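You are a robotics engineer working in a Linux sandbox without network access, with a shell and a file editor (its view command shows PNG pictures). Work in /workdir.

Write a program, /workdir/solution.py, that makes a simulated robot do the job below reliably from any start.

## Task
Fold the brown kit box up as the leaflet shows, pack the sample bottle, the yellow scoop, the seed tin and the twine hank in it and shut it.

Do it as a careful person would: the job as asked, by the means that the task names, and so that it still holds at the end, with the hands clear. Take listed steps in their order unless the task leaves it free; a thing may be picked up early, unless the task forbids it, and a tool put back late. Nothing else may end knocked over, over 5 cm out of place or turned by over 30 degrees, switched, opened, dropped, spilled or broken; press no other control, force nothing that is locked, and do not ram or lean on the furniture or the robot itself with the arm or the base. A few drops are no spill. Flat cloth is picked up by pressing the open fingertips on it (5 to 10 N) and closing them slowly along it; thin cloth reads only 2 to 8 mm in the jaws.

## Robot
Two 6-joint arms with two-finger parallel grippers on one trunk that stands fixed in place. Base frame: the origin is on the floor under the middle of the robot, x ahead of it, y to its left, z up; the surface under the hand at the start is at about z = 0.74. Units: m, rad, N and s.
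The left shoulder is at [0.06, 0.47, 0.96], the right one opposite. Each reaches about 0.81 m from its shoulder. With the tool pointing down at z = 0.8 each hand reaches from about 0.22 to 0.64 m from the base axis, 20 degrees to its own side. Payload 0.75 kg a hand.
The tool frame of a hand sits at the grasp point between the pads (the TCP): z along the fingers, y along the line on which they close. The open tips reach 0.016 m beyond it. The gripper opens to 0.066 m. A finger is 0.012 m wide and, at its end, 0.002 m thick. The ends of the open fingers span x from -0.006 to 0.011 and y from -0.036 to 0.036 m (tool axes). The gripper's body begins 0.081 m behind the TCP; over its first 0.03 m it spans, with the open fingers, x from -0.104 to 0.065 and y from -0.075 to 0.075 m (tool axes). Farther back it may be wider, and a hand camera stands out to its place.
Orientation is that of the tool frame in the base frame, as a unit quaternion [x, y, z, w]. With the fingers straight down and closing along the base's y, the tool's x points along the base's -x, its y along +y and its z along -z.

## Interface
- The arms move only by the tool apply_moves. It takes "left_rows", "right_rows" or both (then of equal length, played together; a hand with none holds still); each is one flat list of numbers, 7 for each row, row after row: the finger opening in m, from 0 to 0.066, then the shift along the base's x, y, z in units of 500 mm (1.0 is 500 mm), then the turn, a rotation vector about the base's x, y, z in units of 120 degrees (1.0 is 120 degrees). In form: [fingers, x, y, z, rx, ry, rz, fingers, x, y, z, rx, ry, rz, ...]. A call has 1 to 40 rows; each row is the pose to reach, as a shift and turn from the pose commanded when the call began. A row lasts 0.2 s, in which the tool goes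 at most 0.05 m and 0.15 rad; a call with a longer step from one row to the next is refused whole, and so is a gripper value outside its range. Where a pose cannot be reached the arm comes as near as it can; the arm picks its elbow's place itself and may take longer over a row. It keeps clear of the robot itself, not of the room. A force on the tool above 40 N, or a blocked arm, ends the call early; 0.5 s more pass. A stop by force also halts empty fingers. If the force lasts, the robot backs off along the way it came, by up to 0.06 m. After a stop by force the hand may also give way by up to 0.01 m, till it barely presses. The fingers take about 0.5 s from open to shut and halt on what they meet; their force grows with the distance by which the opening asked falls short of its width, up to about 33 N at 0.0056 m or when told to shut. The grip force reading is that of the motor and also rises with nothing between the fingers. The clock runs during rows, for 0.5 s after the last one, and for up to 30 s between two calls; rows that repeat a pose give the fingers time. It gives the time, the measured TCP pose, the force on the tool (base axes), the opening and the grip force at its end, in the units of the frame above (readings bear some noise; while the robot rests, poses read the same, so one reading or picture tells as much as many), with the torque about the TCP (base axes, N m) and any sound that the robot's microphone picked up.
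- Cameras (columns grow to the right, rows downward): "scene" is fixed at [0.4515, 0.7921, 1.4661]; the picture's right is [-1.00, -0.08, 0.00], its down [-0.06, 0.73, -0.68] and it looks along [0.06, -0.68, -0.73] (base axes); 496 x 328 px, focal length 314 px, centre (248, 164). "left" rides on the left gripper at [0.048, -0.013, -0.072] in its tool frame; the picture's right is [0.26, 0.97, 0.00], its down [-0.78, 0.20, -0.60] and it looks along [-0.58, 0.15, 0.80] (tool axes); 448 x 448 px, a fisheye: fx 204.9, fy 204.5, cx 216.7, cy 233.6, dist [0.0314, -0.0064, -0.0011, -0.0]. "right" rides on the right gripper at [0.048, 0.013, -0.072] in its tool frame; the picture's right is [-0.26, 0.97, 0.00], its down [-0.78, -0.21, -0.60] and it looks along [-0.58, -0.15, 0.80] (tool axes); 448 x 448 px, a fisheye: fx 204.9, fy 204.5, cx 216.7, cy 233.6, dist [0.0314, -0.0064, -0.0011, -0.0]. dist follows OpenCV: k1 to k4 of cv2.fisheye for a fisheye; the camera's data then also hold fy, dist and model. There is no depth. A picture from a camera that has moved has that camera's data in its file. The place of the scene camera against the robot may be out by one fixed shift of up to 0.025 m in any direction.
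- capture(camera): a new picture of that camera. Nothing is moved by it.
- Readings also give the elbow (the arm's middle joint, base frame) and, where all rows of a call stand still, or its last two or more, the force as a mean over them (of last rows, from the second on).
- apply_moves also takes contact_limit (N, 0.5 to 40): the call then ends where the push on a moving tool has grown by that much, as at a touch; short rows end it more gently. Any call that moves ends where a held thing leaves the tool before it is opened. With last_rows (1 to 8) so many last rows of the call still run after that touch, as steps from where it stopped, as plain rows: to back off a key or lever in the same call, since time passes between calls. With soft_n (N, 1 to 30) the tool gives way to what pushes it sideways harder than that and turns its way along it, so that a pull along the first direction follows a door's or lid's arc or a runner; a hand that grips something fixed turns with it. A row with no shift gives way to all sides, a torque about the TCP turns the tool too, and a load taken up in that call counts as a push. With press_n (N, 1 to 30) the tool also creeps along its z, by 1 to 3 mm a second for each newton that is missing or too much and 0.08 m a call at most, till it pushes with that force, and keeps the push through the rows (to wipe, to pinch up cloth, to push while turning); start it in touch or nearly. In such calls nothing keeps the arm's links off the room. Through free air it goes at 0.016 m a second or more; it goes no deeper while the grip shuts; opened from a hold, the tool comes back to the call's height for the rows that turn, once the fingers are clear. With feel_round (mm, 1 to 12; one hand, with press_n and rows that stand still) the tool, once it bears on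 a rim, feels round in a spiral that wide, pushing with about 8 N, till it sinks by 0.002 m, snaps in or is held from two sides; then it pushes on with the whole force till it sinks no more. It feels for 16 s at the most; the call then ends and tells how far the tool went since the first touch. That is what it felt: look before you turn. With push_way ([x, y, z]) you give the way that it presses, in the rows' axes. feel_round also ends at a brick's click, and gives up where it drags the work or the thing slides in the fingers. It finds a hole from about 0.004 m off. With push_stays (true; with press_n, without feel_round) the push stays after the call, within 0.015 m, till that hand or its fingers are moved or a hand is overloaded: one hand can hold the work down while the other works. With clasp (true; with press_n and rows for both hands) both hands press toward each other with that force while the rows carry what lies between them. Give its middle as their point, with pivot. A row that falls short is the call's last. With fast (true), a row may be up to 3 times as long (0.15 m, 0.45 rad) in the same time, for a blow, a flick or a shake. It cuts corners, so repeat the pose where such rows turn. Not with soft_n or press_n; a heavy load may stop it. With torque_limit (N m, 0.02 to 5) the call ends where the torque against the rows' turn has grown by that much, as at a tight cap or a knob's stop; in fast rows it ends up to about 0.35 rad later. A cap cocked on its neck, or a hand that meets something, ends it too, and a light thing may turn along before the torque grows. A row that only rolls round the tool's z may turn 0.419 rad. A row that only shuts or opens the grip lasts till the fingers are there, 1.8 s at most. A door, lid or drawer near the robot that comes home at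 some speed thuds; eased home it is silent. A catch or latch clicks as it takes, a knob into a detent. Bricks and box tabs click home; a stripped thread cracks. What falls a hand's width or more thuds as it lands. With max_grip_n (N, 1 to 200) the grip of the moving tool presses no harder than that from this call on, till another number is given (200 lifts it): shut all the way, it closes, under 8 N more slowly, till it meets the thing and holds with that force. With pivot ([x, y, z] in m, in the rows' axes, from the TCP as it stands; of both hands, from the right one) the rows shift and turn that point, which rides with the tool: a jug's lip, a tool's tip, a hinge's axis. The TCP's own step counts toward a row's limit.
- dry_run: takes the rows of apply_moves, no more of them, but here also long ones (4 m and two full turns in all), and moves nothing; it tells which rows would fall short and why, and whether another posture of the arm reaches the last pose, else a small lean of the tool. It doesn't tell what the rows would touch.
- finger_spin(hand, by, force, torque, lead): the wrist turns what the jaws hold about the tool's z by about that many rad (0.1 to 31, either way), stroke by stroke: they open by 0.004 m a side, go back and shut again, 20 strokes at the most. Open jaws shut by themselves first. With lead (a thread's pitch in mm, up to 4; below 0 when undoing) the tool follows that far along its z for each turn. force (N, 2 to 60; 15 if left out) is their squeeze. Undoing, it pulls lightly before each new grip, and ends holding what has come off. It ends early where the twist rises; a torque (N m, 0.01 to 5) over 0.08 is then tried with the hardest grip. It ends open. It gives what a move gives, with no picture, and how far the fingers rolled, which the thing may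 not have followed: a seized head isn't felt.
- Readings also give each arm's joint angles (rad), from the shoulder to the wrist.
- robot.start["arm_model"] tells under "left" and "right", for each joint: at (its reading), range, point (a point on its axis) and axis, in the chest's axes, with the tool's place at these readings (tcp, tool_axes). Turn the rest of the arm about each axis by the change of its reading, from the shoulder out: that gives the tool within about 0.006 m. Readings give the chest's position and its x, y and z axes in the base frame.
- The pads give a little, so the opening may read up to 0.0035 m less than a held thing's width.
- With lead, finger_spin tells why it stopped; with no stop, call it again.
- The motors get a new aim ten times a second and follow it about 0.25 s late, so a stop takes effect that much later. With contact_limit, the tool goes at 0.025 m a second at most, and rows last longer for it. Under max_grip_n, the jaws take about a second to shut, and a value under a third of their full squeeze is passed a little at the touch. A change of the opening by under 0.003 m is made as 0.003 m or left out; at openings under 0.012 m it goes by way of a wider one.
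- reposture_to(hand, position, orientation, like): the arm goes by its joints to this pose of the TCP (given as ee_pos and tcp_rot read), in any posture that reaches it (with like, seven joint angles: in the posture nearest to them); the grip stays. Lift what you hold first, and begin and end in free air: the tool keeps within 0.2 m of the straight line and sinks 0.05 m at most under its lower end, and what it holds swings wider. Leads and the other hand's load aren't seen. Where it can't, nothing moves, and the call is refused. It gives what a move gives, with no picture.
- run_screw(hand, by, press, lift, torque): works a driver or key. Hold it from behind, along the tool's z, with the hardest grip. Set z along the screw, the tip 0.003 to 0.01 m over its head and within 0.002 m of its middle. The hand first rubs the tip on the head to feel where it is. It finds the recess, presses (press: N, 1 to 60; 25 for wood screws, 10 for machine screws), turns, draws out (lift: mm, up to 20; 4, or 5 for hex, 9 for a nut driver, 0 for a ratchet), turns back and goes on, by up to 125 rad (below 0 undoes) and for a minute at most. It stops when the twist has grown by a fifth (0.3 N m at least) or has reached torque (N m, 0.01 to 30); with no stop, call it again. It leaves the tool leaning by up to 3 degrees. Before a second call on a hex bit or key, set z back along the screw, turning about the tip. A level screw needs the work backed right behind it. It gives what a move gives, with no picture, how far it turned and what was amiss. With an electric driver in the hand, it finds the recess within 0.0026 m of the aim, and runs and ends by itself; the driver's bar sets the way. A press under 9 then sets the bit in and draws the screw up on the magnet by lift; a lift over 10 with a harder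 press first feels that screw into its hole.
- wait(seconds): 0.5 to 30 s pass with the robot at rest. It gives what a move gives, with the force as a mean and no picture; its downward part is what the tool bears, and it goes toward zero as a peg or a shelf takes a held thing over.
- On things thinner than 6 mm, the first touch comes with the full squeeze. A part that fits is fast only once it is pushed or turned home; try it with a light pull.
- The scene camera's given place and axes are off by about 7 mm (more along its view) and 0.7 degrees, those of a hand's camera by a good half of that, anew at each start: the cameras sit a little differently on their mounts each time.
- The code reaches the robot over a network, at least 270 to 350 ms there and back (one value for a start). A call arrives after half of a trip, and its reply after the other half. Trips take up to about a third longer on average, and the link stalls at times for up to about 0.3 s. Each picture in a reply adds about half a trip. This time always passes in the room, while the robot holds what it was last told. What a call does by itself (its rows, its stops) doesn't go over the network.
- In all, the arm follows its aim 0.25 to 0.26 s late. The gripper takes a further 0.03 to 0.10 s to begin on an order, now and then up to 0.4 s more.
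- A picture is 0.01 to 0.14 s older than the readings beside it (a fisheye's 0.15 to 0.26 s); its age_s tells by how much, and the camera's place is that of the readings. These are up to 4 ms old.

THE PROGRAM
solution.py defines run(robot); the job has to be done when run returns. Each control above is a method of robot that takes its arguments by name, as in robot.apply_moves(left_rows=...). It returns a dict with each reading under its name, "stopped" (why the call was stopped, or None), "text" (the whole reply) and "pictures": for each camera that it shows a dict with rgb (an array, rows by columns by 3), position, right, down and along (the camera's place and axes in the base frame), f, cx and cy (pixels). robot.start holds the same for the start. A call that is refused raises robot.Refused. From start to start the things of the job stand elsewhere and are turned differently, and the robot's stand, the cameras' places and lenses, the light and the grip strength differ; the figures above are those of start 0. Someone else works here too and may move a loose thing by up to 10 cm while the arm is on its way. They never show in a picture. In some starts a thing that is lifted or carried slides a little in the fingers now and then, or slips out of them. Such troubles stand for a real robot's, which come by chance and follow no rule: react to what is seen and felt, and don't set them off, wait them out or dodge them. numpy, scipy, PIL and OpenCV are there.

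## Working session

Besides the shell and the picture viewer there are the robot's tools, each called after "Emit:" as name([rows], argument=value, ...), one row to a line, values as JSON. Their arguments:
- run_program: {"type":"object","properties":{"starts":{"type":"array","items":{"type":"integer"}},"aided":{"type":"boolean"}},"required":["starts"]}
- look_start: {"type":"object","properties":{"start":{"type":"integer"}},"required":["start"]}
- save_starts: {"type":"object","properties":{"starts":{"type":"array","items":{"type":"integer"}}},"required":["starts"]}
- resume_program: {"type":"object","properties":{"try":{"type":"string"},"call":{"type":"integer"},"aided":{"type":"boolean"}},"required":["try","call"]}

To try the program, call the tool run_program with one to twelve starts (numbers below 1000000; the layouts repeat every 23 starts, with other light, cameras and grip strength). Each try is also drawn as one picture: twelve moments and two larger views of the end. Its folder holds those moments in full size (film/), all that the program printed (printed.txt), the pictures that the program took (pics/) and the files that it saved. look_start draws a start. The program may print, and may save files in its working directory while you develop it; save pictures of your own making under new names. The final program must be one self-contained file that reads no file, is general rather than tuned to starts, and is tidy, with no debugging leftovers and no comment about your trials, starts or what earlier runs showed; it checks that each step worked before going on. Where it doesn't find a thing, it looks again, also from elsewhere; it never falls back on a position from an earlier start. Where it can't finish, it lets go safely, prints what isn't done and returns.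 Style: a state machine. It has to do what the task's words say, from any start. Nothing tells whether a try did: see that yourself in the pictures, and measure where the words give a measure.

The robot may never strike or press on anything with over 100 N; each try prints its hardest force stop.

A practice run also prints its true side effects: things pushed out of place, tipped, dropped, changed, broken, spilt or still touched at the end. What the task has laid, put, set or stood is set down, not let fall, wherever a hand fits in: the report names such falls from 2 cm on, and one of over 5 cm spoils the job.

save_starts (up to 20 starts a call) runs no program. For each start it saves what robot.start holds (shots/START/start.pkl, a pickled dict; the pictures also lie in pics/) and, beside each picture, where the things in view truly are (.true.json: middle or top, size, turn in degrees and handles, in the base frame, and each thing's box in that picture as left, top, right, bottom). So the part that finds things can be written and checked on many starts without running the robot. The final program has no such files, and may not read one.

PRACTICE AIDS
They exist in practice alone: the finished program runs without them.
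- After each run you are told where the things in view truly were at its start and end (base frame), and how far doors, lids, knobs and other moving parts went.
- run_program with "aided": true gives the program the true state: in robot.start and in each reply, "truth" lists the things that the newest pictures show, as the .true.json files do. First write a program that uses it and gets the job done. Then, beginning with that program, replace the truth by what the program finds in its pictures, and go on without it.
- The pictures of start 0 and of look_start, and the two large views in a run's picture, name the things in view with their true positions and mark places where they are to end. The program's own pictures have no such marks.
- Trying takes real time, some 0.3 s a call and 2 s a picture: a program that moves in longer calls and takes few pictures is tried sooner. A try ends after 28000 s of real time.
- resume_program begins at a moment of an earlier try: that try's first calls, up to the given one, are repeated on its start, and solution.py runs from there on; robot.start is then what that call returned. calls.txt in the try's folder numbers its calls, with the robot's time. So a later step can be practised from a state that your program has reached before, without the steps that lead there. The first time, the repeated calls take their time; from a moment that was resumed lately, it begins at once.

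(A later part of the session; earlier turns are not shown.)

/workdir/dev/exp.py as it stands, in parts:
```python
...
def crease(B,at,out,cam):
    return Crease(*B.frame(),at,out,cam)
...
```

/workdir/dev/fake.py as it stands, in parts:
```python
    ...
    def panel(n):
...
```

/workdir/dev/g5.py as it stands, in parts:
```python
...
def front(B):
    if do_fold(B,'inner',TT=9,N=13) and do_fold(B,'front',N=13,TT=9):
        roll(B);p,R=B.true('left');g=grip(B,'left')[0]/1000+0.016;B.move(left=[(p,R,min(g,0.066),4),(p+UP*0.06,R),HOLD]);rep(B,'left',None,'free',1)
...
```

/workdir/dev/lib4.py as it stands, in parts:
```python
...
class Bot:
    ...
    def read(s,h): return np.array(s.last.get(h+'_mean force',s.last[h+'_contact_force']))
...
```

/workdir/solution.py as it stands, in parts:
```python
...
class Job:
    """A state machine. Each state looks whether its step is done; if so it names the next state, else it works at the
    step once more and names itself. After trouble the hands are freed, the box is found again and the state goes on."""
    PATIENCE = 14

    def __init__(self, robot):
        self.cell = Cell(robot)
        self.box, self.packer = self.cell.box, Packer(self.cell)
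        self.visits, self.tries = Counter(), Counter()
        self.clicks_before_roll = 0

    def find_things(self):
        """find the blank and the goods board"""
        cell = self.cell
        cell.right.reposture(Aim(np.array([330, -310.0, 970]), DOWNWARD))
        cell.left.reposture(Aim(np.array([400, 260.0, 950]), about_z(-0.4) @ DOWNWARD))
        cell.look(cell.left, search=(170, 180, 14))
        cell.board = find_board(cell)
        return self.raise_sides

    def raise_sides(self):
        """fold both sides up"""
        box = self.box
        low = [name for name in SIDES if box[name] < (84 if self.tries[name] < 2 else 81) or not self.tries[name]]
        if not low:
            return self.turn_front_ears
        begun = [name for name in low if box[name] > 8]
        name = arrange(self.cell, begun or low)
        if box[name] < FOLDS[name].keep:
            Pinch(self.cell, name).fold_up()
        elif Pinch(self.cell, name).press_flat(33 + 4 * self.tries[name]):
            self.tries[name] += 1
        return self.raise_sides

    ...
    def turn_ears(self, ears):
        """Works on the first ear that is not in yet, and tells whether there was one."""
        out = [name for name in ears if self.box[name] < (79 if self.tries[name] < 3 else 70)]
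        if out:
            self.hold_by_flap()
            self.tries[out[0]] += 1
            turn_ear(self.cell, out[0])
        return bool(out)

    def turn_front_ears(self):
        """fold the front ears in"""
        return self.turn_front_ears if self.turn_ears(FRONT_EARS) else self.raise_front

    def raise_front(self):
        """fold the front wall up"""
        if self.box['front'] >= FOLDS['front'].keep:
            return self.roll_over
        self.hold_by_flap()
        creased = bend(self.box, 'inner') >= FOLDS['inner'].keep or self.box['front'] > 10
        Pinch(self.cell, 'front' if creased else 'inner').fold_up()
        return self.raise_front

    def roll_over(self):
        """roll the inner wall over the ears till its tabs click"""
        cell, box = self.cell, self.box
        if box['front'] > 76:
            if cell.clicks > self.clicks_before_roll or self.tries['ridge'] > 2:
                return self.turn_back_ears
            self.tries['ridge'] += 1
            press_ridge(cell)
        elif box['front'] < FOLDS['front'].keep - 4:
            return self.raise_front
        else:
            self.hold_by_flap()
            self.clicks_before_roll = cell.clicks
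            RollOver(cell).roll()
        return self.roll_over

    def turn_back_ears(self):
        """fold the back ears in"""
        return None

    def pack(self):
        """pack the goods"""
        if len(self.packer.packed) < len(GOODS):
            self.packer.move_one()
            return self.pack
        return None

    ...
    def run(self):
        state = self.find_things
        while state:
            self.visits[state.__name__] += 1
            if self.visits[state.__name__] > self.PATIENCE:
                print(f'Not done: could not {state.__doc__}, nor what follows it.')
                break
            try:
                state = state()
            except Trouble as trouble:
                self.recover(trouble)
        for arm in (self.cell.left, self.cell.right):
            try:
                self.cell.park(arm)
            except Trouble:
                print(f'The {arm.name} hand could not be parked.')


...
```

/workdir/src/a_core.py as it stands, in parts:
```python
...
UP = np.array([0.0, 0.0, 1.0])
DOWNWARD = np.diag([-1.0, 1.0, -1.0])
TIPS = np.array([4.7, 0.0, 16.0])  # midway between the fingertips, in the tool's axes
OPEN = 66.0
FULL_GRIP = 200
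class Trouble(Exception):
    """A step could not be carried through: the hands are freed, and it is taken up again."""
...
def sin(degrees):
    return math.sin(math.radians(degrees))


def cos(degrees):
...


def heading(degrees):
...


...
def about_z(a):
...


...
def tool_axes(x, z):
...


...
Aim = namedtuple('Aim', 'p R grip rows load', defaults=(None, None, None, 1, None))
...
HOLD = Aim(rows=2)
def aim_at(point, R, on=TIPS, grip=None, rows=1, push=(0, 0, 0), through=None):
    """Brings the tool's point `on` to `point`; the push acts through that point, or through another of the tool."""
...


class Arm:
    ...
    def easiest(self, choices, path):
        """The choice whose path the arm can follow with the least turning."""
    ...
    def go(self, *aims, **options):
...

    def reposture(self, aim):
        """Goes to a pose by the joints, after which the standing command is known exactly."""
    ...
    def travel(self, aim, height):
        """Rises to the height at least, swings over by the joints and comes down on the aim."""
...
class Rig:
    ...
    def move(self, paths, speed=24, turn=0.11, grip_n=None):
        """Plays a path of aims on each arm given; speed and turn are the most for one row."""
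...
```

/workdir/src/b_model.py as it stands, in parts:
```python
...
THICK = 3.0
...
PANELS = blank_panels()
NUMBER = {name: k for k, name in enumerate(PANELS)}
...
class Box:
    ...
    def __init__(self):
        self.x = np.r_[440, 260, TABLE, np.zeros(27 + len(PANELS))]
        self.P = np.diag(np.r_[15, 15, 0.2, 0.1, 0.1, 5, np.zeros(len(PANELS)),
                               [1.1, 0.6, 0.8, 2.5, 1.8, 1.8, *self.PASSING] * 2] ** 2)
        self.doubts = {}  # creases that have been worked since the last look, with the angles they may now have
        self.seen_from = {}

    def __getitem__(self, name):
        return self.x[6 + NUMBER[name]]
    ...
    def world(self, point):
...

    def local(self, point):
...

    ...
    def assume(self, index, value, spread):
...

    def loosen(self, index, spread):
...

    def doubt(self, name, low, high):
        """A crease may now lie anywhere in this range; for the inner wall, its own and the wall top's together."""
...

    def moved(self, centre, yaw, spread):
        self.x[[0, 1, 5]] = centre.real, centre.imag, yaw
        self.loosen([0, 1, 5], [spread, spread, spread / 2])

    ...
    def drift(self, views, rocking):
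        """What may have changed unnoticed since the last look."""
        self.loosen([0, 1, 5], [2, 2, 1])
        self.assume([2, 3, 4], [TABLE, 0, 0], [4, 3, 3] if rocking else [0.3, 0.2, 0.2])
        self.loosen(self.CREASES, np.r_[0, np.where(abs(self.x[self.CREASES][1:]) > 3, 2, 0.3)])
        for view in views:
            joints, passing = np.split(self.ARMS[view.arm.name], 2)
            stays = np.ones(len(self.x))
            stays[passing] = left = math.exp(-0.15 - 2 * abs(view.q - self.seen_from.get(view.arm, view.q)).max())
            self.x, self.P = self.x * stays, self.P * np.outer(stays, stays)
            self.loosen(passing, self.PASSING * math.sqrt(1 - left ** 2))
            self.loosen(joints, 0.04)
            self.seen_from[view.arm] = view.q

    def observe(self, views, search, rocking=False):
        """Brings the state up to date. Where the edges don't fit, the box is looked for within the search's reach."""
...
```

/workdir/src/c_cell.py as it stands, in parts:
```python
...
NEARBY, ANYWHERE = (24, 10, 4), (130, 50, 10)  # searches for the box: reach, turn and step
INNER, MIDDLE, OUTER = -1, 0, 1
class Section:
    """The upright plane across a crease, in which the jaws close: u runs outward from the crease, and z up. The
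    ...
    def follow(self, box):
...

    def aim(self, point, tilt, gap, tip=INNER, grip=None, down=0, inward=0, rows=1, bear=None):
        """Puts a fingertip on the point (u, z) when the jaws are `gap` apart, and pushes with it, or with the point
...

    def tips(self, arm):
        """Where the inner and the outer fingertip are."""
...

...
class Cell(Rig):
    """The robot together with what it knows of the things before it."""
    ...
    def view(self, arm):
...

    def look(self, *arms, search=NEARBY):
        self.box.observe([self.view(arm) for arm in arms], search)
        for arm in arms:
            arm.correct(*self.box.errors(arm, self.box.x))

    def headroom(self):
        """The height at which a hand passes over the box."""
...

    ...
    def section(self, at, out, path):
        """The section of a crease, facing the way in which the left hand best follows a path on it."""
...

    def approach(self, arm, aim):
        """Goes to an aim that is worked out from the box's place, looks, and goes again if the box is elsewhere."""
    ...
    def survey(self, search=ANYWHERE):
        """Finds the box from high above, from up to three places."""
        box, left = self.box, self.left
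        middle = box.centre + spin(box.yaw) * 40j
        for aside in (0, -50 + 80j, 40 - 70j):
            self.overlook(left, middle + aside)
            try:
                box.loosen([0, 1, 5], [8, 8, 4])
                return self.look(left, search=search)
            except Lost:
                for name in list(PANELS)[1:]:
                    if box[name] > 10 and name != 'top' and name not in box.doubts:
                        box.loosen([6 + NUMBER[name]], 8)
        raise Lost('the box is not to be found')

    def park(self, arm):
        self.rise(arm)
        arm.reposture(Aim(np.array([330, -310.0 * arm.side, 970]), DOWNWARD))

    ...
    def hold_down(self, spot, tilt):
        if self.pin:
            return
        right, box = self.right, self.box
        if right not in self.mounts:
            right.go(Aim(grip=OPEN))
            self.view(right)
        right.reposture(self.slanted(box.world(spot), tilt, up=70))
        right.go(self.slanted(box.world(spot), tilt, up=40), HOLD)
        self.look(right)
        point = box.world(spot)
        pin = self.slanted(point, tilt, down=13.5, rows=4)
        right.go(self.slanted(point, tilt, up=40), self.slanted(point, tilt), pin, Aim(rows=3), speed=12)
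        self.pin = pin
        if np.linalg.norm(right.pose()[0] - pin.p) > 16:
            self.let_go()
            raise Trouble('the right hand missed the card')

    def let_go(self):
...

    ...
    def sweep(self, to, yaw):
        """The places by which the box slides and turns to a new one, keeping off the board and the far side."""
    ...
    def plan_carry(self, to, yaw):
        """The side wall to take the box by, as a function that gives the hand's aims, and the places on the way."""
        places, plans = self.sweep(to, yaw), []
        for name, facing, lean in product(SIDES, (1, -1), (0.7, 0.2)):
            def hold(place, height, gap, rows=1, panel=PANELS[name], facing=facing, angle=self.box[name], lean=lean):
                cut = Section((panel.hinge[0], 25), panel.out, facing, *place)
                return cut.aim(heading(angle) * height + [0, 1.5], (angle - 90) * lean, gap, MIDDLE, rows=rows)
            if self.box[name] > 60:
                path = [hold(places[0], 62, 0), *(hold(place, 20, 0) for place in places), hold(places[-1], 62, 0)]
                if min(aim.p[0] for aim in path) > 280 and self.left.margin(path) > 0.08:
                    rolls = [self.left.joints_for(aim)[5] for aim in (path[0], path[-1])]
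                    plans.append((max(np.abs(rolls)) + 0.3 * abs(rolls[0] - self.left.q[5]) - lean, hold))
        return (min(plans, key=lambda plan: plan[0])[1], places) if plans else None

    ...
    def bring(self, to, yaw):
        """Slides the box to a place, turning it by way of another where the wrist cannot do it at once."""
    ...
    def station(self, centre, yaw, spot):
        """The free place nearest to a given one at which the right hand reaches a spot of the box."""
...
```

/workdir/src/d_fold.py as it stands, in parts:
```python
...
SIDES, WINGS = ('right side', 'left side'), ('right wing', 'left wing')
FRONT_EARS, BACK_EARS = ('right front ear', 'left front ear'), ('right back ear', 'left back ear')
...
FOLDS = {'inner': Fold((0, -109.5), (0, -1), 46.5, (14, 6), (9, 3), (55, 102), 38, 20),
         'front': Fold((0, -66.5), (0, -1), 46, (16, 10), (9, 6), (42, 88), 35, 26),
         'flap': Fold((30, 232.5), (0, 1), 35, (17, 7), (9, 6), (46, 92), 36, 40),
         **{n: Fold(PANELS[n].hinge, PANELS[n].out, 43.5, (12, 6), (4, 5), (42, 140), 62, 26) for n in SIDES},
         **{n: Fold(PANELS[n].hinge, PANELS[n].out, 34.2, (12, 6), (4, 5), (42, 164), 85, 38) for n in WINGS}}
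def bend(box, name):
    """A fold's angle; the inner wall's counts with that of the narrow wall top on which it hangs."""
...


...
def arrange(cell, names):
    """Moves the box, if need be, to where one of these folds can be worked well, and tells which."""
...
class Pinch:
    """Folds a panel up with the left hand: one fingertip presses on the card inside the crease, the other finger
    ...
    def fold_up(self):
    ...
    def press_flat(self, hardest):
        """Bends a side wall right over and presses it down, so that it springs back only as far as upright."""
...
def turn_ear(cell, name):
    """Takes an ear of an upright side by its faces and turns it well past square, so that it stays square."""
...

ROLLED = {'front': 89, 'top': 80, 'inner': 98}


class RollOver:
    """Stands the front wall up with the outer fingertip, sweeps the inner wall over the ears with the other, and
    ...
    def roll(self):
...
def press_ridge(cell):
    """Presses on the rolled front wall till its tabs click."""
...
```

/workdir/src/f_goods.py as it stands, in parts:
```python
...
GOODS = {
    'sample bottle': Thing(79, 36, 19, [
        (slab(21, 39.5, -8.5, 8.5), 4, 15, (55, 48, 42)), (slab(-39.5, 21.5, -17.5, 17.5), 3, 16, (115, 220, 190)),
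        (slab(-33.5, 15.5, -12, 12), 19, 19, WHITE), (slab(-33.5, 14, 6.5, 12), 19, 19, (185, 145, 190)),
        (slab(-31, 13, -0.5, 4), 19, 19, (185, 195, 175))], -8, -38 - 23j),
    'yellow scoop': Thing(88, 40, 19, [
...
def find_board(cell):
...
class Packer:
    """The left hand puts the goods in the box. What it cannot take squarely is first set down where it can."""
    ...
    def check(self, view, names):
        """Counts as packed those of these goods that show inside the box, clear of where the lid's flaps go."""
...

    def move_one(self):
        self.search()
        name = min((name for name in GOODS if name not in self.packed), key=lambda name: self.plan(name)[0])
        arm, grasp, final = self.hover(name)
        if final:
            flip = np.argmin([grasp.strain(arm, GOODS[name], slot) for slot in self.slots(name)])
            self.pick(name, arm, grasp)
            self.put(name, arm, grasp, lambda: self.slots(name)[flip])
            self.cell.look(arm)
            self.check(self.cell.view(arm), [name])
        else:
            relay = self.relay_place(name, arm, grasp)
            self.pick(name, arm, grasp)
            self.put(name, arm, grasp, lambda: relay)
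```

View /workdir/v/a.png

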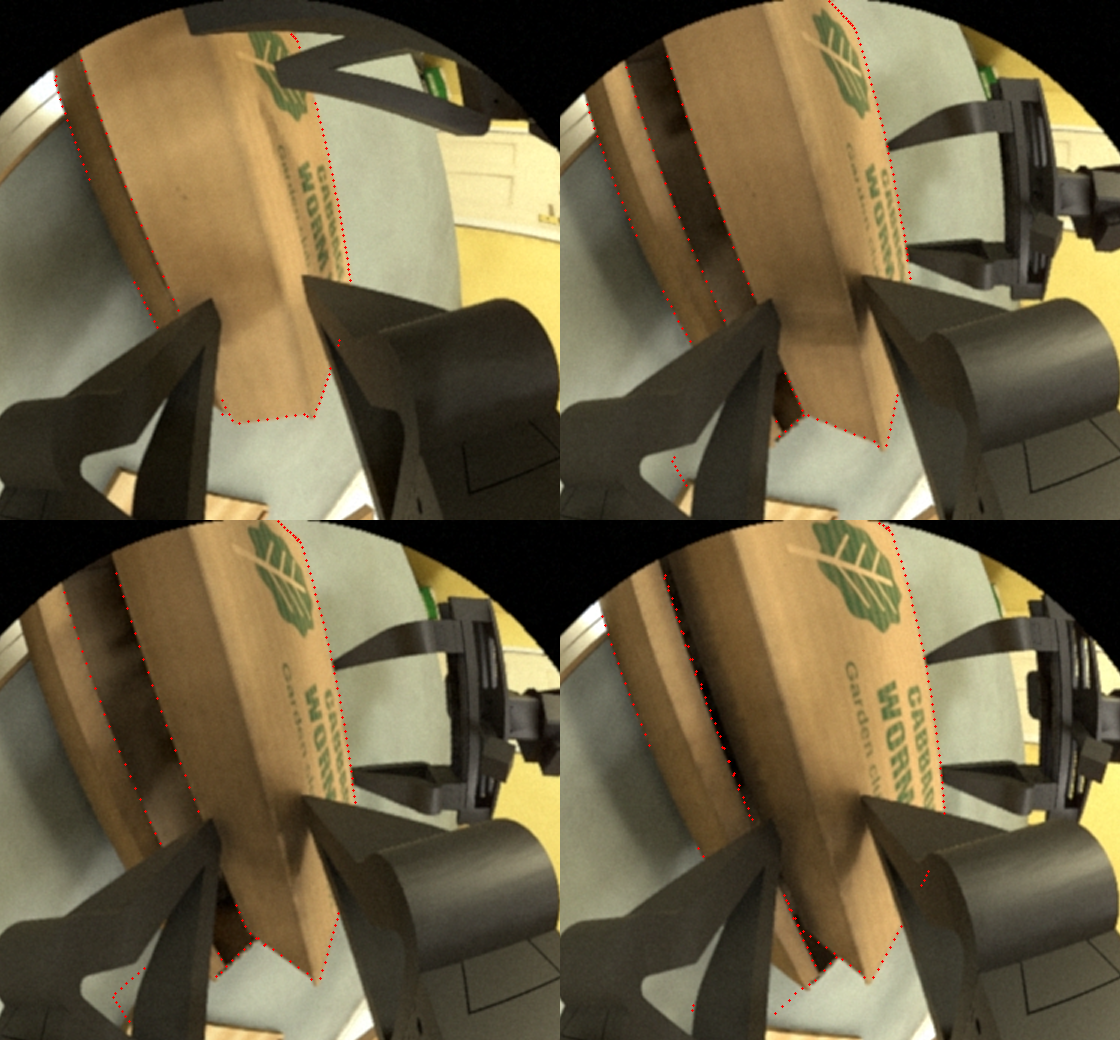

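```bash
cd /workdir && cat > src/e_lid.py <<'E'


# ------------------------------------------------------------------------------------------------ the lid
# Points are given in the section of the back wall's crease.
LID, FLAP = 122.8, 35.0


def lid_point(back, lid, s, off=THICK / 2):
    """A point s from the lid's crease, on its outer face."""
    return [0, 1.5] + 43.2 * heading(back) + s * heading(back + lid) + off * heading(back + lid - 90)


def flap_point(back, lid, flap, s, off=THICK / 2):
    return lid_point(back, lid, LID, 0) + s * heading(back + lid + flap) + off * heading(back + lid + flap - 90)


def slope(box):
    """By how much the lid stands open."""
    return 180 - box['back'] - box['lid']


def raise_back(cell):
    """Takes the flap by its faces and swings the lid up by it, till the back wall stands against the sides."""
    hand, box = cell.left, cell.box
    first, lid, flap = box['back'], box['lid'], max(box['flap'], 45)

    def hold(cut, back, gap, up=0, rows=1, pull=0):
        cut.follow(box)
        return cut.aim(flap_point(back, lid + 2 * pull, flap, 17 + up, 0), min(back + lid + flap - 90, 43), gap, MIDDLE,
                       inward=pull, rows=rows)

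    cut = cell.section((20, 66.5), (0, 1), lambda cut: [hold(cut, back, 0) for back in np.linspace(first, 88, 5)])
    cell.approach(hand, lambda: hold(cut, first, 28, 45))
    hand.go(hold(cut, first, 28, 45), hold(cut, first, 28), hold(cut, first, 0, rows=2), Aim(rows=3), speed=16, grip_n=15)
    if not 0.8 < hand.gap < 7:
        raise Trouble('the flap is not in the jaws')
    box.doubt('back', first, 55)
    hand.go(*(hold(cut, back, 0, pull=min(back / 3, 3)) for back in np.linspace(first + 5, 88, 9)), HOLD, speed=16)
    hand.go(*(hold(cut, back, 0) for back in np.linspace(80, 38, 4)), hold(cut, 38, 28, rows=2), hold(cut, 38, 28, 45), HOLD,
            speed=16, grip_n=FULL_GRIP)
    cell.look(hand)


class Shutting:
    """The left hand pushes the lid over and then backs the box up from behind. The right one holds the lid down with
    its upper fingertip while the lower one bends the flap in behind the front wall. The left hand presses it flush."""
    REST = 103  # how far from its crease the left fingertip bears on the lid
    TUCKED = -119.5  # where the flap's edge is to pass the ridge
    HOW = dict(z=34, k=0.05, first=1.0)

    def __init__(self, cell):
        self.cell, self.box, self.left, self.right = cell, cell.box, cell.left, cell.right
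        self.cut = cell.section((-45, 66.5), (0, 1), lambda cut: [cut.aim(point, tilt, OPEN, OUTER) for point, tilt in (
            ((130, 120), 0), ((130, 50), 0), ((-20, 140), -6), ((-90, 90), -32), ((-95, 45), -25))])
        self.front = Section((25, 66.5), (0, 1), 1, self.box.centre, self.box.yaw)
        self.way = self.left.easiest((1, -1), lambda way: [self.behind(way, 28, 90), self.behind(way, -20, 30)])
        self.push = 0

    def angles(self):
        return np.array([self.box[name] for name in ('back', 'lid', 'flap')])

    def look(self, arm, expected=None, rocking=False):
        box = self.box
        if expected is not None:
            for name, angle, spread in zip(('back', 'lid', 'flap'), expected, (3, 4, 6)):
                box.assume(6 + NUMBER[name], angle, spread)
            box.doubts = {'lid': [{'lid': expected[1] + a, 'flap': expected[2] + b}
                                  for a in (-6, -3, 0, 3, 6) for b in (-15, -10, -5, 0, 5, 10, 15)]}
        self.cell.look(arm, rocking=rocking)
        self.cut.follow(box)
        self.front.follow(box)

    def pushing(self, back, lid, clear=0, up=0, rows=1):
        """The left hand's outer finger bears on the lid's far edge, and with its tip on the face once that is past upright."""
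        whole = back + lid
        tilt = min(np.interp(whole, [90, 108, 120, 133, 144], [0, -6, -14, -26, -32]), whole + self.box['flap'] - 100)
        point = lid_point(back, lid, self.REST)
        if whole < 90:
            point = lid_point(back, lid, LID + 1.5) + (np.interp(whole, [45, 78], [27, 21]) - up) * heading(tilt - 90)
        else:
            point = point + [0, up]
        force = 0 if clear else 2
        return self.cut.aim(point + clear * heading(tilt), tilt, OPEN, OUTER, rows=rows,
                            inward=force * sin(max(whole, 90)), down=-force * cos(max(whole, 90)))

    def poke(self, point, push=0, down=0, rows=1, tilt=44):
        return self.front.aim(point, tilt, 30, inward=-push, down=down, rows=rows)

    def behind(self, way, u, z, push=0, rows=1):
        """Both fingertips of the left hand against the back wall."""
        out = self.front.out
        R = tool_axes(way * (out * cos(28) - UP * sin(28)), -out * sin(28) - UP * cos(28))
        return aim_at(self.front.origin + out * u + UP * z, R, TIPS - [5.1 * way, 0, 0], OPEN, rows, -out * push)

    def push_over(self):
        left, right, box = self.left, self.right, self.box

        def ready():
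            self.cut.follow(box)
            return self.pushing(*self.angles()[:2], 12, 85)

        self.cell.approach(left, ready)
        back, lid, flap = self.angles()
        lids = np.linspace(lid + 7, max(56, lid + 7), 5)
        left.go(ready(), self.pushing(back, lid, 12), *(self.pushing(a, lid) for a in np.linspace(back, 85, 6)), speed=20)
        left.go(*(self.pushing(88, a) for a in lids), HOLD, speed=16)
        self.front.follow(box)
        pin, self.cell.pin = self.cell.pin._replace(load=np.zeros(6)), None
        right.go(pin, pin._replace(p=pin.p + UP * 4), pin._replace(p=pin.p + UP * 20 - self.front.out * 40),
                 self.poke((-172, 100)), HOLD)
        left.go(self.pushing(88, 65, rows=3), HOLD)
        self.look(right, (90, 62, flap))

    def take_over(self):
        """The right hand lands on the lid's front edge, and the left one goes round behind."""
        left, (back, lid, flap) = self.left, self.angles()
        touch, lower = flap_point(back, lid, flap, 21), (back, max(lid + 3, 155 - back), flap + 4)
        self.right.go(self.poke((-165, touch[1] + 14), rows=2), self.poke(touch + [-5, 12], rows=2), self.poke(touch, rows=2),
                      self.poke(flap_point(*lower, 21), 1, 2, 3), HOLD, speed=16)
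        p, R = left.aim[:2]
        if self.box.local(p)[1] < 60:
            left.go(Aim(p + UP * 30 + self.cut.out * 12, R, rows=3), Aim(p + UP * 30 + self.cut.out * 100, R))
        left.travel(self.behind(self.way, 28, 90), 0)
        self.look(left, lower)
        z = self.HOW['z']
        left.go(self.behind(self.way, 20, z), self.behind(self.way, 3, z, rows=3), HOLD)
        self.push = self.HOW['first']
        self.look(self.right)

    def squeeze(self, opening, flap, down):
        """Brings the lid down to an opening and the flap to an angle: the right hand sinks, the left slides the box."""
        now, out = self.angles(), self.front.out
        goal = np.array([now[0], 180 - now[0] - opening, flap])
        along = np.clip((self.front.tips(self.right)[0] - flap_point(*now, 0)) @ heading(now.sum()), 14, 30)
        more = self.HOW['k'] * (flap - now[2])
        paths = {self.left: [], self.right: []}
        for part in np.linspace(0.2, 1, 5):
            inward, rise = flap_point(*now + (goal - now) * part, along) - flap_point(*now, along)
            back, push = 0.33 * min(rise, 0), self.push + more * part
            paths[self.left].append(self.behind(self.way, 0, 0, push + 0.5)._replace(
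                p=self.left.aim.p + out * (back - inward), R=self.left.aim.R))
            paths[self.right].append(self.poke((0, 0), push, down)._replace(
                p=self.right.aim.p + out * back + UP * rise, R=self.right.aim.R))
        self.push += more
        self.cell.move({arm: path + [HOLD] for arm, path in paths.items()})
        self.box.moved(self.box.centre + complex(*out[:2]) * (back - inward), self.box.yaw, 3)
        self.look(self.right, goal, True)
        return along

    def tuck(self):
        for opening, most in ((22.5, 74), (21, 88), (20, 97), *[(19, 104)] * 6):
            back, lid, flap = self.angles()
            if flap_point(back, lid, flap, FLAP, 0)[0] > self.TUCKED - 2 and slope(self.box) < 21.5:
                break
            angles = np.arange(70, most + 1)
            misses = [abs(flap_point(back, 180 - back - opening, a, FLAP, 0)[0] - self.TUCKED) for a in angles]
            along = self.squeeze(opening, max(angles[np.argmin(misses)], min(flap, most)), 2)
        else:
            raise Trouble('the flap does not bend in')
        openings = np.arange(8, 16, 0.5)
        flaps = flap + openings - slope(self.box)
        heights = [flap_point(back, 180 - back - a, f, along)[1] for a, f in zip(openings, flaps)]
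        k = np.argmin(abs(np.array(heights) - 50))
        self.squeeze(openings[k], flaps[k], 3)
        self.cell.move({self.left: [self.left.aim._replace(load=np.zeros(6), rows=4), HOLD], self.right: [
            self.poke((0, 0), 0, 4, 4)._replace(p=self.right.aim.p - self.front.out * 4, R=self.right.aim.R), HOLD]})
        self.left.go(self.behind(self.way, 28, 40), self.behind(self.way, 28, 100))
        self.box.loosen([0, 1, 5], [4, 4, 2])
        self.look(self.right, rocking=True)
        if slope(self.box) > 15:
            raise Trouble('the flap has not gone in')

    def press(self):
        left, right, first = self.left, self.right, slope(self.box)

        def on(opening, down=0, rows=1):
            return self.cut.aim(lid_point(87, 93 - opening, 100), -25, 2, OUTER, down=down, rows=rows)

        left.travel(on(first + 16), 0)
        left.go(on(first, 2), on(0, 3, 6), HOLD)
        for down in (6, 9, 12, 15):
            if self.cut.tips(left)[1][1] > 46:
                left.go(on(0, down, 3), HOLD)
        if np.linalg.norm(right.aim.p - self.front.origin) < 200:
            right.go(self.poke(self.front.tips(right)[0] + [-45, 40], tilt=36))
        left.go(on(0, rows=3), on(8, rows=3), on(35), Aim(grip=OPEN, rows=8))
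        self.box.assume(6 + NUMBER['flap'], 85, 1)
        self.box.doubts = {'lid': [{'back': 87, 'lid': a} for a in range(73, 99, 3)] + SPRUNG}
        self.cell.look(right, left)

    def shut(self):
        try:
            if slope(self.box) > 45:
                self.push_over()
            if slope(self.box) > 14:
                self.take_over()
                self.tuck()
            self.press()
        except Trouble:
            self.box.doubts = {'lid': [{'back': 88, 'lid': a} for a in range(48, 97, 4)] + SPRUNG}
            raise


SPRUNG = [{'back': back, 'lid': lid} for back in range(10, 80, 6) for lid in range(0, 60, 6)]
E
python - <<'E'
import re
p='/workdir/src/b_model.py';s=open(p).read()
s=s.replace("""        self.seen_from = {}

    def __getitem__""","""        self.seen_from, self.loose = {}, np.arange(len(PANELS)) > 0

    def __getitem__""")
s=s.replace("""        self.loosen(self.CREASES, np.r_[0, np.where(abs(self.x[self.CREASES][1:]) > 3, 2, 0.3)])""","""        self.loosen(self.CREASES, self.loose * np.where(abs(self.x[self.CREASES]) > 3, 2, 0.3))""")
s=s.replace("""    def moved(self, centre, yaw, spread):""","""    def lock(self, angles):
        \"\"\"These creases are held by other panels from now on.\"\"\"
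        for name, angle in angles.items():
            self.assume(6 + NUMBER[name], angle, 0.5)
            self.loose[NUMBER[name]] = False

    def moved(self, centre, yaw, spread):""")
open(p,'w').write(s)
p='/workdir/src/c_cell.py';s=open(p).read()
s=s.replace("""    def look(self, *arms, search=NEARBY):
        self.box.observe([self.view(arm) for arm in arms], search)""","""    def look(self, *arms, search=NEARBY, rocking=False):
        self.box.observe([self.view(arm) for arm in arms], search, rocking)""")
s=s.replace("""                    if box[name] > 10 and name != 'top' and name not in box.doubts:""","""                    if box[name] > 10 and box.loose[NUMBER[name]] and name != 'top' and name not in box.doubts:""")
s=s.replace("""        arm.reposture(Aim(np.array([330, -310.0 * arm.side, 970]), DOWNWARD))""","""        arm.reposture(Aim(np.array([330, -310 * arm.side, max(970, self.headroom() + 20)]), DOWNWARD))""")
s=s.replace("""        right, box = self.right, self.box
        if right not in self.mounts:""","""        right, box = self.right, self.box
        self.take_over(right)
        if right not in self.mounts:""")
s=s.replace("""        places, plans = self.sweep(to, yaw), []
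""","""        places, plans = self.sweep(to, yaw), []
        deep = 20 if self.box.loose[NUMBER['front']] else 28
""")
s=s.replace("""            def hold(place, height, gap, rows=1, panel=PANELS[name], facing=facing, angle=self.box[name], lean=lean):
                cut = Section((panel.hinge[0], 25), panel.out, facing, *place)
                return cut.aim(heading(angle) * height + [0, 1.5], (angle - 90) * lean, gap, MIDDLE, rows=rows)""","""            def hold(place, up, gap, rows=1, panel=PANELS[name], facing=facing, angle=self.box[name], lean=lean):
                cut = Section((panel.hinge[0], 25), panel.out, facing, *place)
                return cut.aim(heading(angle) * (deep + up) + [0, 1.5], (angle - 90) * lean, gap, MIDDLE, rows=rows)""")
s=re.sub(r"hold\((places\[0\]|places\[-1\]|place|here|\(box.centre, box.yaw\)), (62|20),",lambda m:f"hold({m[1]}, {int(m[2])-20},",s)
open(p,'w').write(s)
p='/workdir/src/d_fold.py';s=open(p).read()
s=s.replace("ROLLED = {'front': 89, 'top': 80, 'inner': 98}","ROLLED = {'front': 89, 'top': 80, 'inner': 98}\nLOCKED = {'front': 90, 'top': 85, 'inner': 94, **dict.fromkeys(SIDES + FRONT_EARS, 89.5)}")
open(p,'w').write(s)
E
cat > src/g_job.py <<'E'


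# ------------------------------------------------------------------------------------------------ the job
FLAP_SPOT, RIDGE_SPOT = (0, 250, 3), (30, -63, 46)  # where the right hand holds the box


class Job:
    """A state machine. Each state looks whether its step is done; if so it names the next state, else it works at the
    step once more and names itself. After trouble the hands are freed, the box is found again and the state goes on."""
    PATIENCE = 22

    def __init__(self, robot):
        self.cell = Cell(robot)
        self.box, self.packer = self.cell.box, Packer(self.cell)
        self.visits, self.tries = Counter(), Counter()
        self.clicks_before_roll = 0

    def lacking(self, names, limits):
        """Those of these creases that are not bent far enough; less is asked of one that has been worked more often."""
        return [name for name in names if self.box[name] < limits[min(self.tries[name], len(limits) - 1)]]

    def hold_by_flap(self):
        if not self.cell.pin:
            self.cell.bring(*self.cell.station(440 + 345j, 156, FLAP_SPOT))
            self.cell.hold_down(FLAP_SPOT, 38)

    def hold_by_ridge(self):
        if not self.cell.pin:
            self.cell.bring(*self.cell.station(390 + 215j, -14, RIDGE_SPOT))
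            self.cell.hold_down(RIDGE_SPOT, 44)

    def turn_ears(self, ears):
        """Works on the first ear that is not in yet, and tells whether there was one."""
        out = self.lacking(ears, (79, 79, 79, 70))
        if out:
            self.hold_by_flap()
            self.tries[out[0]] += 1
            turn_ear(self.cell, out[0])
        return bool(out)

    def find_things(self):
        """find the blank and the goods board"""
        cell = self.cell
        cell.right.reposture(Aim(np.array([330, -310.0, 970]), DOWNWARD))
        cell.left.reposture(Aim(np.array([400, 260.0, 950]), about_z(-0.4) @ DOWNWARD))
        cell.look(cell.left, search=(170, 180, 14))
        cell.board = find_board(cell)
        return self.raise_sides

    def raise_sides(self):
        """fold both sides up"""
        low = self.lacking(SIDES, (180, 83, 80, 78, 74))
        if not low:
            return self.turn_front_ears
        name = arrange(self.cell, [name for name in low if self.box[name] > 8] or low)
        if self.box[name] < FOLDS[name].keep:
            Pinch(self.cell, name).fold_up()
        elif Pinch(self.cell, name).press_flat(33 + 4 * self.tries[name]):
            self.tries[name] += 1
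        return self.raise_sides

    def turn_front_ears(self):
        """fold the front ears in"""
        return self.turn_front_ears if self.turn_ears(FRONT_EARS) else self.raise_front

    def raise_front(self):
        """fold the front wall up"""
        if self.box['front'] >= FOLDS['front'].keep:
            return self.roll_over
        self.hold_by_flap()
        creased = bend(self.box, 'inner') >= FOLDS['inner'].keep or self.box['front'] > 10
        Pinch(self.cell, 'front' if creased else 'inner').fold_up()
        return self.raise_front

    def roll_over(self):
        """roll the inner wall over the ears till its tabs click"""
        cell, box = self.cell, self.box
        if box['front'] > 76:
            if cell.clicks > self.clicks_before_roll or self.tries['ridge'] > 2:
                box.lock(LOCKED)
                return self.turn_back_ears
            self.tries['ridge'] += 1
            press_ridge(cell)
        elif box['front'] < FOLDS['front'].keep - 4:
            return self.raise_front
        else:
            self.hold_by_flap()
            self.clicks_before_roll = cell.clicks
            RollOver(cell).roll()
        return self.roll_over

    def turn_back_ears(self):
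        """fold the back ears in"""
        return self.turn_back_ears if self.turn_ears(BACK_EARS) else self.raise_wings

    def raise_wings(self):
        """fold the lid's wings up"""
        self.cell.let_go()
        low = self.lacking(WINGS, (85, 85, 84, 83, 82, 80, 78))
        if not low:
            return self.raise_flap
        name = arrange(self.cell, [name for name in low if self.box[name] > 8] or low)
        self.tries[name] += 1
        Pinch(self.cell, name).fold_up()
        return self.raise_wings

    def raise_flap(self):
        """fold the lid's flap up"""
        if self.box['flap'] >= FOLDS['flap'].keep:
            return self.raise_back
        self.hold_by_ridge()
        Pinch(self.cell, 'flap').fold_up()
        return self.raise_flap

    def raise_back(self):
        """fold the back wall up"""
        if self.box['back'] >= 24:
            self.cell.let_go()
            return self.pack
        self.hold_by_ridge()
        raise_back(self.cell)
        return self.raise_back

    def pack(self):
        """pack the goods"""
        if len(self.packer.packed) == len(GOODS) and self.packer.all_in():
            return self.shut_lid
        self.packer.move_one()
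        return self.pack

    def shut_lid(self):
        """shut the lid"""
        if slope(self.box) < 3:
            return None
        if slope(self.box) > 45:
            self.hold_by_ridge()
        Shutting(self.cell).shut()
        return self.shut_lid

    def recover(self, trouble):
        cell = self.cell
        for _ in range(3):
            try:
                cell.rise(cell.left)
                if isinstance(trouble, Lost) or not cell.pin:
                    cell.park(cell.right)
                return cell.survey()
            except Trouble as again:
                trouble = again

    def run(self):
        state = self.find_things
        while state:
            self.visits[state.__name__] += 1
            if self.visits[state.__name__] > self.PATIENCE:
                print(f'Not done: could not {state.__doc__}, nor what follows it.')
                break
            try:
                state = state()
            except Trouble as trouble:
                self.recover(trouble)
        for arm in (self.cell.left, self.cell.right):
            try:
                self.cell.park(arm)
            except Trouble:
                print(f'The {arm.name} hand could not be parked.')


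def run(robot):
    Job(robot).run()
E
python - <<'E'
p='/workdir/src/f_goods.py';s=open(p).read()
s=s.replace("""    def move_one(self):""","""    def all_in(self):
        \"\"\"A last look at all the goods together.\"\"\"
        left = self.cell.left
        left.travel(left.aim._replace(p=self.box.world((0, 0, 110)), grip=OPEN), 0)
        self.cell.look(left)
        self.check(self.cell.view(left), list(GOODS))
        return len(self.packed) == len(GOODS)

    def move_one(self):""")
open(p,'w').write(s)
E
grep -n "hold(" src/c_cell.py; cat dev/fake.py
```

```text
207:            def hold(place, up, gap, rows=1, panel=PANELS[name], facing=facing, angle=self.box[name], lean=lean):
211:                path = [hold(places[0], 42, 0), *(hold(place, 0, 0) for place in places), hold(places[-1], 42, 0)]
219:        self.approach(left, lambda: hold((box.centre, box.yaw), 42, 36))
223:        left.go(hold(here, 0, 36), hold(here, 0, 0, 3), HOLD, speed=12)
227:        left.go(hold(here, 0, 0, 2), *(hold(place, 0, 0) for place in places[1:]), Aim(rows=1),
228:                hold(places[-1], 0, 36, 3), hold(places[-1], 42, 36), HOLD, speed=22)
# local replica of the box and the arms; exec'd after lib4.py and trk.py
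import mujoco
from scipy.spatial import ConvexHull
CLEN={'front':205,'top':198,'inner':197,'back':205,'lid':193,'flap':180,'side':126.6,'fear':38.5,'bear':38.5,'wing':113}
def fake_xml(mu,mut):
    f=lambda a:' '.join(f'{x:.6g}' for x in np.ravel(a));mesh=''
    def panel(n):
        nonlocal mesh
        parent,at,o,pts=PANELS[n];at=np.array(at,float);P=np.array(pts,float)-at;pa=np.array(PANELS[parent][1],float) if parent else at
        if n[:4] in('base','fron','top','back','lid','side'):
            g=f'<geom name="{n}" type="box" size="{f(np.r_[np.ptp(P,axis=0)/2,1.5]/1000)}" pos="{f(np.r_[(P.max(0)+P.min(0))/2,0]/1000)}"/>'
        else:
            mesh+=f'<mesh name="{n}" vertex="{f([np.r_[p,z]/1000 for p in P for z in (-1.5,1.5)])}"/>';g=f'<geom name="{n}" type="mesh" mesh="{n}"/>'
        if n=='base': g+='<geom name="strip" type="box" size=".1 .0285 .0015" pos="0 -.0285 0" contype="0" conaffinity="4" mass="0"/>'
        if n=='inner': g+=''.join(f'<geom name="tab{k}" type="box" size=".017 .003 .0015" pos="{k*.056} -.041 0" contype="4" conaffinity="0" mass="0"/>' for k in (1,-1))
        j=f'<joint name="{n}" axis="{o[1]} {-o[0]} 0" armature="6e-5" damping="0.004" solreffriction="0.004 1" solimpfriction="0.99 0.999 0.001"/>' if parent else '<freejoint name="base"/>'
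        return f'<body name="{n}" pos="{f(np.r_[at-pa,0]/1000)}">{j}{g}'+''.join(panel(c) for c in NAMES if PANELS[c][0]==n)+'</body>'
    box=panel('base');arms=act=eq=''
    for k in (1,-1):
        v=[(x,y*k,16) for x in(-.4,9.8) for y in (0,2)]+[(x,2.9*k,-39) for x in(-20,30)]+[(x,25*k,-44) for x in(-8,17)]+[(x,y*k,-70) for x in(-15,25) for y in (8,30)]
        mesh+=f'<mesh name="fin{k}" vertex="{f(np.array(v)/1000)}"/>'
    for h in SH:
        s=SG[h];ax=[(0,0,s),(0,1,0),(0,1,0),(0,0,s),(0,1,0),(0,0,s)];pos=[SH[h],(0,0,0),(.0596,0,.3),(0,0,.3),(0,0,0),(0,0,0)];a=''
        for i in range(6):
            a+=f'<body pos="{f(pos[i])}" gravcomp="1"><inertial pos="0 0 .05" mass=".3" diaginertia=".001 .001 .001"/><joint name="{h}{i}" axis="{f(ax[i])}" armature="{KJ[i]*0.002}" damping="{KJ[i]*0.1}" frictionloss="{FRIC[i]}" solimpfriction="0.99 0.999 0.001"/>'
            act+=f'<position name="{h}{i}" joint="{h}{i}" kp="{KJ[i]}"/>'
        a+=f'<body name="{h}" pos="0 0 .1997" gravcomp="1"><geom name="{h}body" type="box" size=".03 .076 .02" pos="0 0 -.101" mass=".01" contype="{2+8*(h=='left')}" conaffinity="{1+8*(h!='left')}"/><geom name="{h}cambody" type="box" size=".0845 .028 .022" pos="-.0195 0 -.099" mass=".01" contype="{2+8*(h=='left')}" conaffinity="{1+8*(h!='left')}"/>'
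        for k in (1,-1):
            a+=f'<body gravcomp="1"><joint name="{h}f{k}" type="slide" axis="0 {k} 0" armature="1" damping="200" range="0 .033" solreflimit="0.004 1"/><geom name="{h}f{k}" type="mesh" mesh="fin{k}" mass=".05" contype="2" conaffinity="1" priority="1" friction="{mut}"/></body>'
            act+=f'<position name="{h}f{k}" joint="{h}f{k}" kp="6600" forcerange="-33 33"/>'
        eq+=f'<joint joint1="{h}f1" joint2="{h}f-1" solref="0.004 1" solimp="0.99 0.999 0.001"/>';arms+=a+'</body>'*7
    return f'''<mujoco><compiler angle="radian"/><option timestep="0.002" integrator="implicitfast" cone="elliptic" impratio="10" iterations="30" tolerance="1e-7"/>
<default><geom density="170" friction="{mu}" solref="0.004 1" solimp="0.98 0.995 0.001"/></default><asset>{mesh}</asset>
<worldbody><geom name="table" type="plane" size="2 2 .1" pos="0 0 .74"/>{box}{arms}</worldbody><equality>{eq}</equality><actuator>{act}</actuator></mujoco>'''
class Fake:
    def __init__(s,c=(0.44,0.35),yaw=156,sets={},mu=0.6,mut=0.75,M=1.3,grip=30,hands={},seed=0,film=0,k={},click=False):
        s.m=m=mujoco.MjModel.from_xml_string(fake_xml(mu,mut));s.d=d=mujoco.MjData(m);s.rng=np.random.default_rng(seed);s.gs=grip;s.cap=200;s.film=film;s.frames=[];s.next=0
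        s.J=np.array([m.joint(n).id for n in NAMES[1:]]);s.Q=m.jnt_qposadr[s.J];s.V=m.jnt_dofadr[s.J];s.M0=np.array([CLEN[n.rstrip('LR')]*M/1000*k.get(n,1) for n in NAMES[1:]])
        s.rest=np.array([sets.get(n,sets.get(n.rstrip('LR'),0.)) for n in NAMES[1:]],float);d.qpos[s.Q]=np.radians(s.rest+[sets.get(n.rstrip('LR')+'+',0) for n in NAMES[1:]]);m.dof_frictionloss[s.V]=0.07*s.M0
        d.qpos[:7]=[c[0],c[1],0.7415,math.cos(rad(yaw/2)),0,0,math.sin(rad(yaw/2))];s.A={};s.hard=0;s.stops=0;s.clicked=False;s.peak=s.rest.copy()
        for h in SH:
            p,R=hands.get(h,(np.array([0.38,0.25*-SG[h],0.95]),DOWN));q=ik(h,p,R);i=m.joint(h+'0');a=m.actuator(h+'0').id
            s.A[h]=dict(q=slice(i.qposadr[0],i.qposadr[0]+6),f=i.qposadr[0]+6,a=a,qc=q-sag(h,q),g=0.066);A=s.A[h];A['cmd']=fk(h,A['qc'])
            d.qpos[A['q']]=q;d.qpos[A['f']:A['f']+2]=0.033
        goal=s.rest.copy();k=IDX['front']-1
        if click:
            s.clicked=True
            for n in('front','top','inner'): d.qpos[s.Q[IDX[n]-1]]=math.pi/2
        elif goal[k]:
            d.qpos[s.Q[k]]=0
            for f in np.linspace(0,1,25): s.rest=goal.copy();s.rest[k]*=f;s.run(0.02)
        s.run(0.4);s.start=s.reply()
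    def creases(s):
        th=np.degrees(s.d.qpos[s.Q]);s.peak=np.maximum(s.peak,th);s.rest=np.minimum(np.maximum(s.rest,np.minimum(0.58*th-6.5,th-11.2)),np.where(th<0,np.maximum(0.58*th+6.5,th+11.2),th+13))
        span=np.where(th>s.rest,np.maximum((s.rest+6.5)/0.58-s.rest,11.2),np.maximum(((abs(s.rest)+6.5)/0.58-abs(s.rest))*np.where(s.rest<0,1,0.6),13))
        s.m.jnt_stiffness[s.J]=s.M0/np.radians(span);s.m.qpos_spring[s.Q]=np.radians(s.rest)
        if s.clicked:
            for n in('front','top','inner'): s.m.jnt_stiffness[s.J[IDX[n]-1]]=4;s.m.qpos_spring[s.Q[IDX[n]-1]]=math.pi/2
        else:
            t=s.tab()
            if max(abs(th[IDX[n]-1]-90) for n in('front','top','inner'))<6: s.clicked=True
    def tab(s):
        b,i=s.d.body('base'),s.d.body('inner');return b.xmat.reshape(3,3)[:,1:].T@(i.xpos+i.xmat.reshape(3,3)@[0,-.042,0]-b.xpos)*1000+[0,1.5]
    def wrench(s,h):
        A=s.A[h];q=s.d.qpos[A['q']];return np.linalg.solve(jac(h,q).T,-KJ*(s.d.ctrl[A['a']:A['a']+6]-q-0.1*s.d.qvel[A['q'].start-1:A['q'].stop-1])-bias(q))
    def run(s,T,to={},watch=False):
        n=max(1,round(T/0.02));d=s.d;st={h:s.A[h]['qc']+sag(h,s.A[h]['qc']) for h in SH};en={h:to[h]+sag(h,to[h]) if h in to else st[h] for h in SH}
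        for i in range(1,n+1):
            for h,A in s.A.items():
                d.ctrl[A['a']:A['a']+6]=st[h]+(en[h]-st[h])*i/n;d.ctrl[A['a']+6:A['a']+8]=A['g']/2
                F=min(s.gs,A.get('cap',200));s.m.actuator_forcerange[A['a']+6:A['a']+8]=[-F,33]
            for k in (0,1): s.creases();mujoco.mj_step(s.m,d,5)
            if s.film and d.time>=s.next: s.next=d.time+s.film;s.snap()
        for h in to: s.A[h]['qc']=to[h]
        return watch and max(np.linalg.norm(s.wrench(h)[:3]) for h in to)>40
    def angles(s): return dict(zip(NAMES[1:],np.degrees(s.d.qpos[s.Q])))
    def reply(s,stop=None):
        d=s.d;r=dict(clock=round(d.time,1),stopped=stop,text='stopped '+stop if stop else 'clock')
        for h,A in s.A.items():
            q=d.qpos[A['q']].copy();p,R=fk(h,q);w=s.wrench(h)
            r.update({h+'_ee_pos':p,h+'_joint angles':np.insert(q,2,0),h+'_contact_force':w[:3],h+'_moment':w[3:]+np.cross(0.1997*R[:,2],w[:3]),h+'_gripper_width':round(float(d.qpos[A['f']]*2),4),h+'_grasp_force':round(float(max(0,-d.actuator_force[A['a']+6])),1)})
        R=d.body('base').xmat.reshape(3,3)
        r['truth']=[dict(name='brown kit box',centre=list(d.qpos[:3]),yaw=math.degrees(math.atan2(R[1,0],R[0,0])),tilt=round(math.degrees(math.acos(min(1,R[2,2])))))]+[dict(name=TRUTH[n],now=round(float(a),1)) for n,a in s.angles().items()]
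        r['pictures']={c:None for c in('left','right','scene')};return r
    def capture(s,camera): s.run(0.2);return s.reply()
    def wait(s,seconds): s.run(seconds);return s.reply()
    def reposture_to(s,hand,position,orientation,like=None):
        R=Rot.from_quat(orientation).as_matrix();q=ik(hand,position,R);s.run(1.5,{hand:q});s.A[hand]['cmd']=(np.array(position),R);s.run(0.5);return s.reply()
    def apply_moves(s,left_rows=None,right_rows=None,max_grip_n=None,**k):
        rows={h:np.reshape(x,(-1,7)) for h,x in (('left',left_rows),('right',right_rows)) if x is not None};base={h:s.A[h]['cmd'] for h in rows};stop=None
        for i in range(len(next(iter(rows.values())))):
            to={}
            for h,x in rows.items():
                A=s.A[h];A['cmd']=(base[h][0]+x[i,1:4]*0.5,mat(x[i,4:]*rad(120))@base[h][1]);q=ik(h,*A['cmd'],A['qc']);to[h]=A['qc'] if q is None else q
                if max_grip_n: A['cap']=max_grip_n
                dg=x[i,0]-A['g']
                if abs(dg)>=0.0015: A['g']+=np.sign(dg)*max(abs(dg),0.003)
            if s.run(0.2,to,True):
                stop=f'in row {i+1}: the force on the tool passed its limit';s.stops+=1;print('   STOP',s.contacts(),[s.wrench(h)[:3].round() for h in rows],s.d.qpos[s.A['left']['q']].round(2))
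                for h in rows: A=s.A[h];q=s.d.qpos[A['q']].copy();A['qc']=q-sag(h,q);A['cmd']=fk(h,A['qc'])
                break
        s.run(0.5);return s.reply(stop)
    def contacts(s,least=0.8):
        out={};f=np.zeros(6)
        for i,c in enumerate(s.d.contact):
            mujoco.mj_contactForce(s.m,s.d,i,f);k='-'.join(s.m.geom(g).name.replace('left','L').replace('right','R') for g in c.geom);out[k]=out.get(k,0)+f[0]
        return ' '.join(f'{k}:{v:.0f}' for k,v in out.items() if v>least and 'table' not in k)
    def snap(s,tag=''):
        b=s.d.body('base');s.frames.append((tag or f'{s.d.time:.1f}',s.d.geom_xpos.copy(),s.d.geom_xmat.copy(),b.xpos.copy(),b.xmat.copy()))
    def sheet(s,views,W=6,S=260,frames=None,name='v/f.png'):
        m=s.m;shapes={}
        for g in range(1,m.ngeom):
            if m.geom(g).name.endswith('body'): continue
            if m.geom_type[g]==6: V=np.array([(x,y,z) for x in(-1,1) for y in(-1,1) for z in(-1,1)])*m.geom_size[g]
            else: k=m.geom_dataid[g];V=m.mesh_vert[m.mesh_vertadr[k]:m.mesh_vertadr[k]+m.mesh_vertnum[k]].astype(float)
            shapes[g]=(V,ConvexHull(V))
        ims=[];yy,xx=np.mgrid[:S,:S]
        for tag,P,Rm,c,Rb in (frames or s.frames):
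            for at,az,el,span in views:
                Rb=Rb.reshape(3,3);y=math.atan2(Rb[1,0],Rb[0,0]);o=np.r_[c[:2],.74]+Rz(y)@np.array(at)/1000;e=Rz(y+rad(az))@[math.cos(rad(el)),0,math.sin(rad(el))];r=unit(np.cross(UP,e));C=np.array([r,-np.cross(e,r),e])
                im=np.full((S,S,3),235,np.uint8);Z=np.full((S,S),-1e9);ID=np.zeros((S,S),np.int32)
                for g,(V,H) in shapes.items():
                    R=C@Rm[g].reshape(3,3);X=(V@R.T+C@(P[g]-o))*1000*S/span+[S/2,S/2,0];n=m.geom(g).name
                    col=np.array((90,90,90) if n[:4] in('left','righ') else {'fear':(60,190,60),'bear':(60,190,60),'top':(40,40,230),'inne':(230,140,60),'wing':(200,60,200),'flap':(40,200,220)}.get(n[:4],(90,140,190)))
                    for t,eqn in zip(H.simplices,H.equations):
                        N=R@eqn[:3]
                        if N[2]<0.004: continue
                        mk=np.zeros((S,S),np.uint8);cv2.fillConvexPoly(mk,np.round(X[t,:2]*16).astype(np.int32),1,8,4);z=np.clip(X[t[0],2]-(N[0]*(xx-X[t[0],0])+N[1]*(yy-X[t[0],1]))/N[2],X[t,2].min(),X[t,2].max());ok=(mk>0)&(z>Z)
                        if el==0 and n[:4] in('side',) and az in(0,180): continue
                        Z[ok]=z[ok];im[ok]=col*(0.62+0.38*abs(N@[0.35,-0.6,0.72]));ID[ok]=g
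                im[(ID!=np.roll(ID,1,0))|(ID!=np.roll(ID,1,1))]//=2;cv2.putText(im,str(tag),(2,12),0,0.45,(0,0,0),1);im[-1]=0;im[:,-1]=0;ims.append(im)
        while len(ims)%W: ims.append(ims[0]*0)
        cv2.imwrite('/workdir/'+name,np.vstack([np.hstack(ims[i:i+W]) for i in range(0,len(ims),W)]))
def fake_look(B,h,tag='',aid=True):
    B.cap(h,str(tag));T=B.trk;b=B.T['brown kit box'];T.x[:3]=b['centre'][0]*1000,b['centre'][1]*1000,740;T.x[5]=b['yaw']
    for n,w in TRUTH.items(): T.x[6+IDX[n]]=B.T[w]['now']
    return 200,0.9
```

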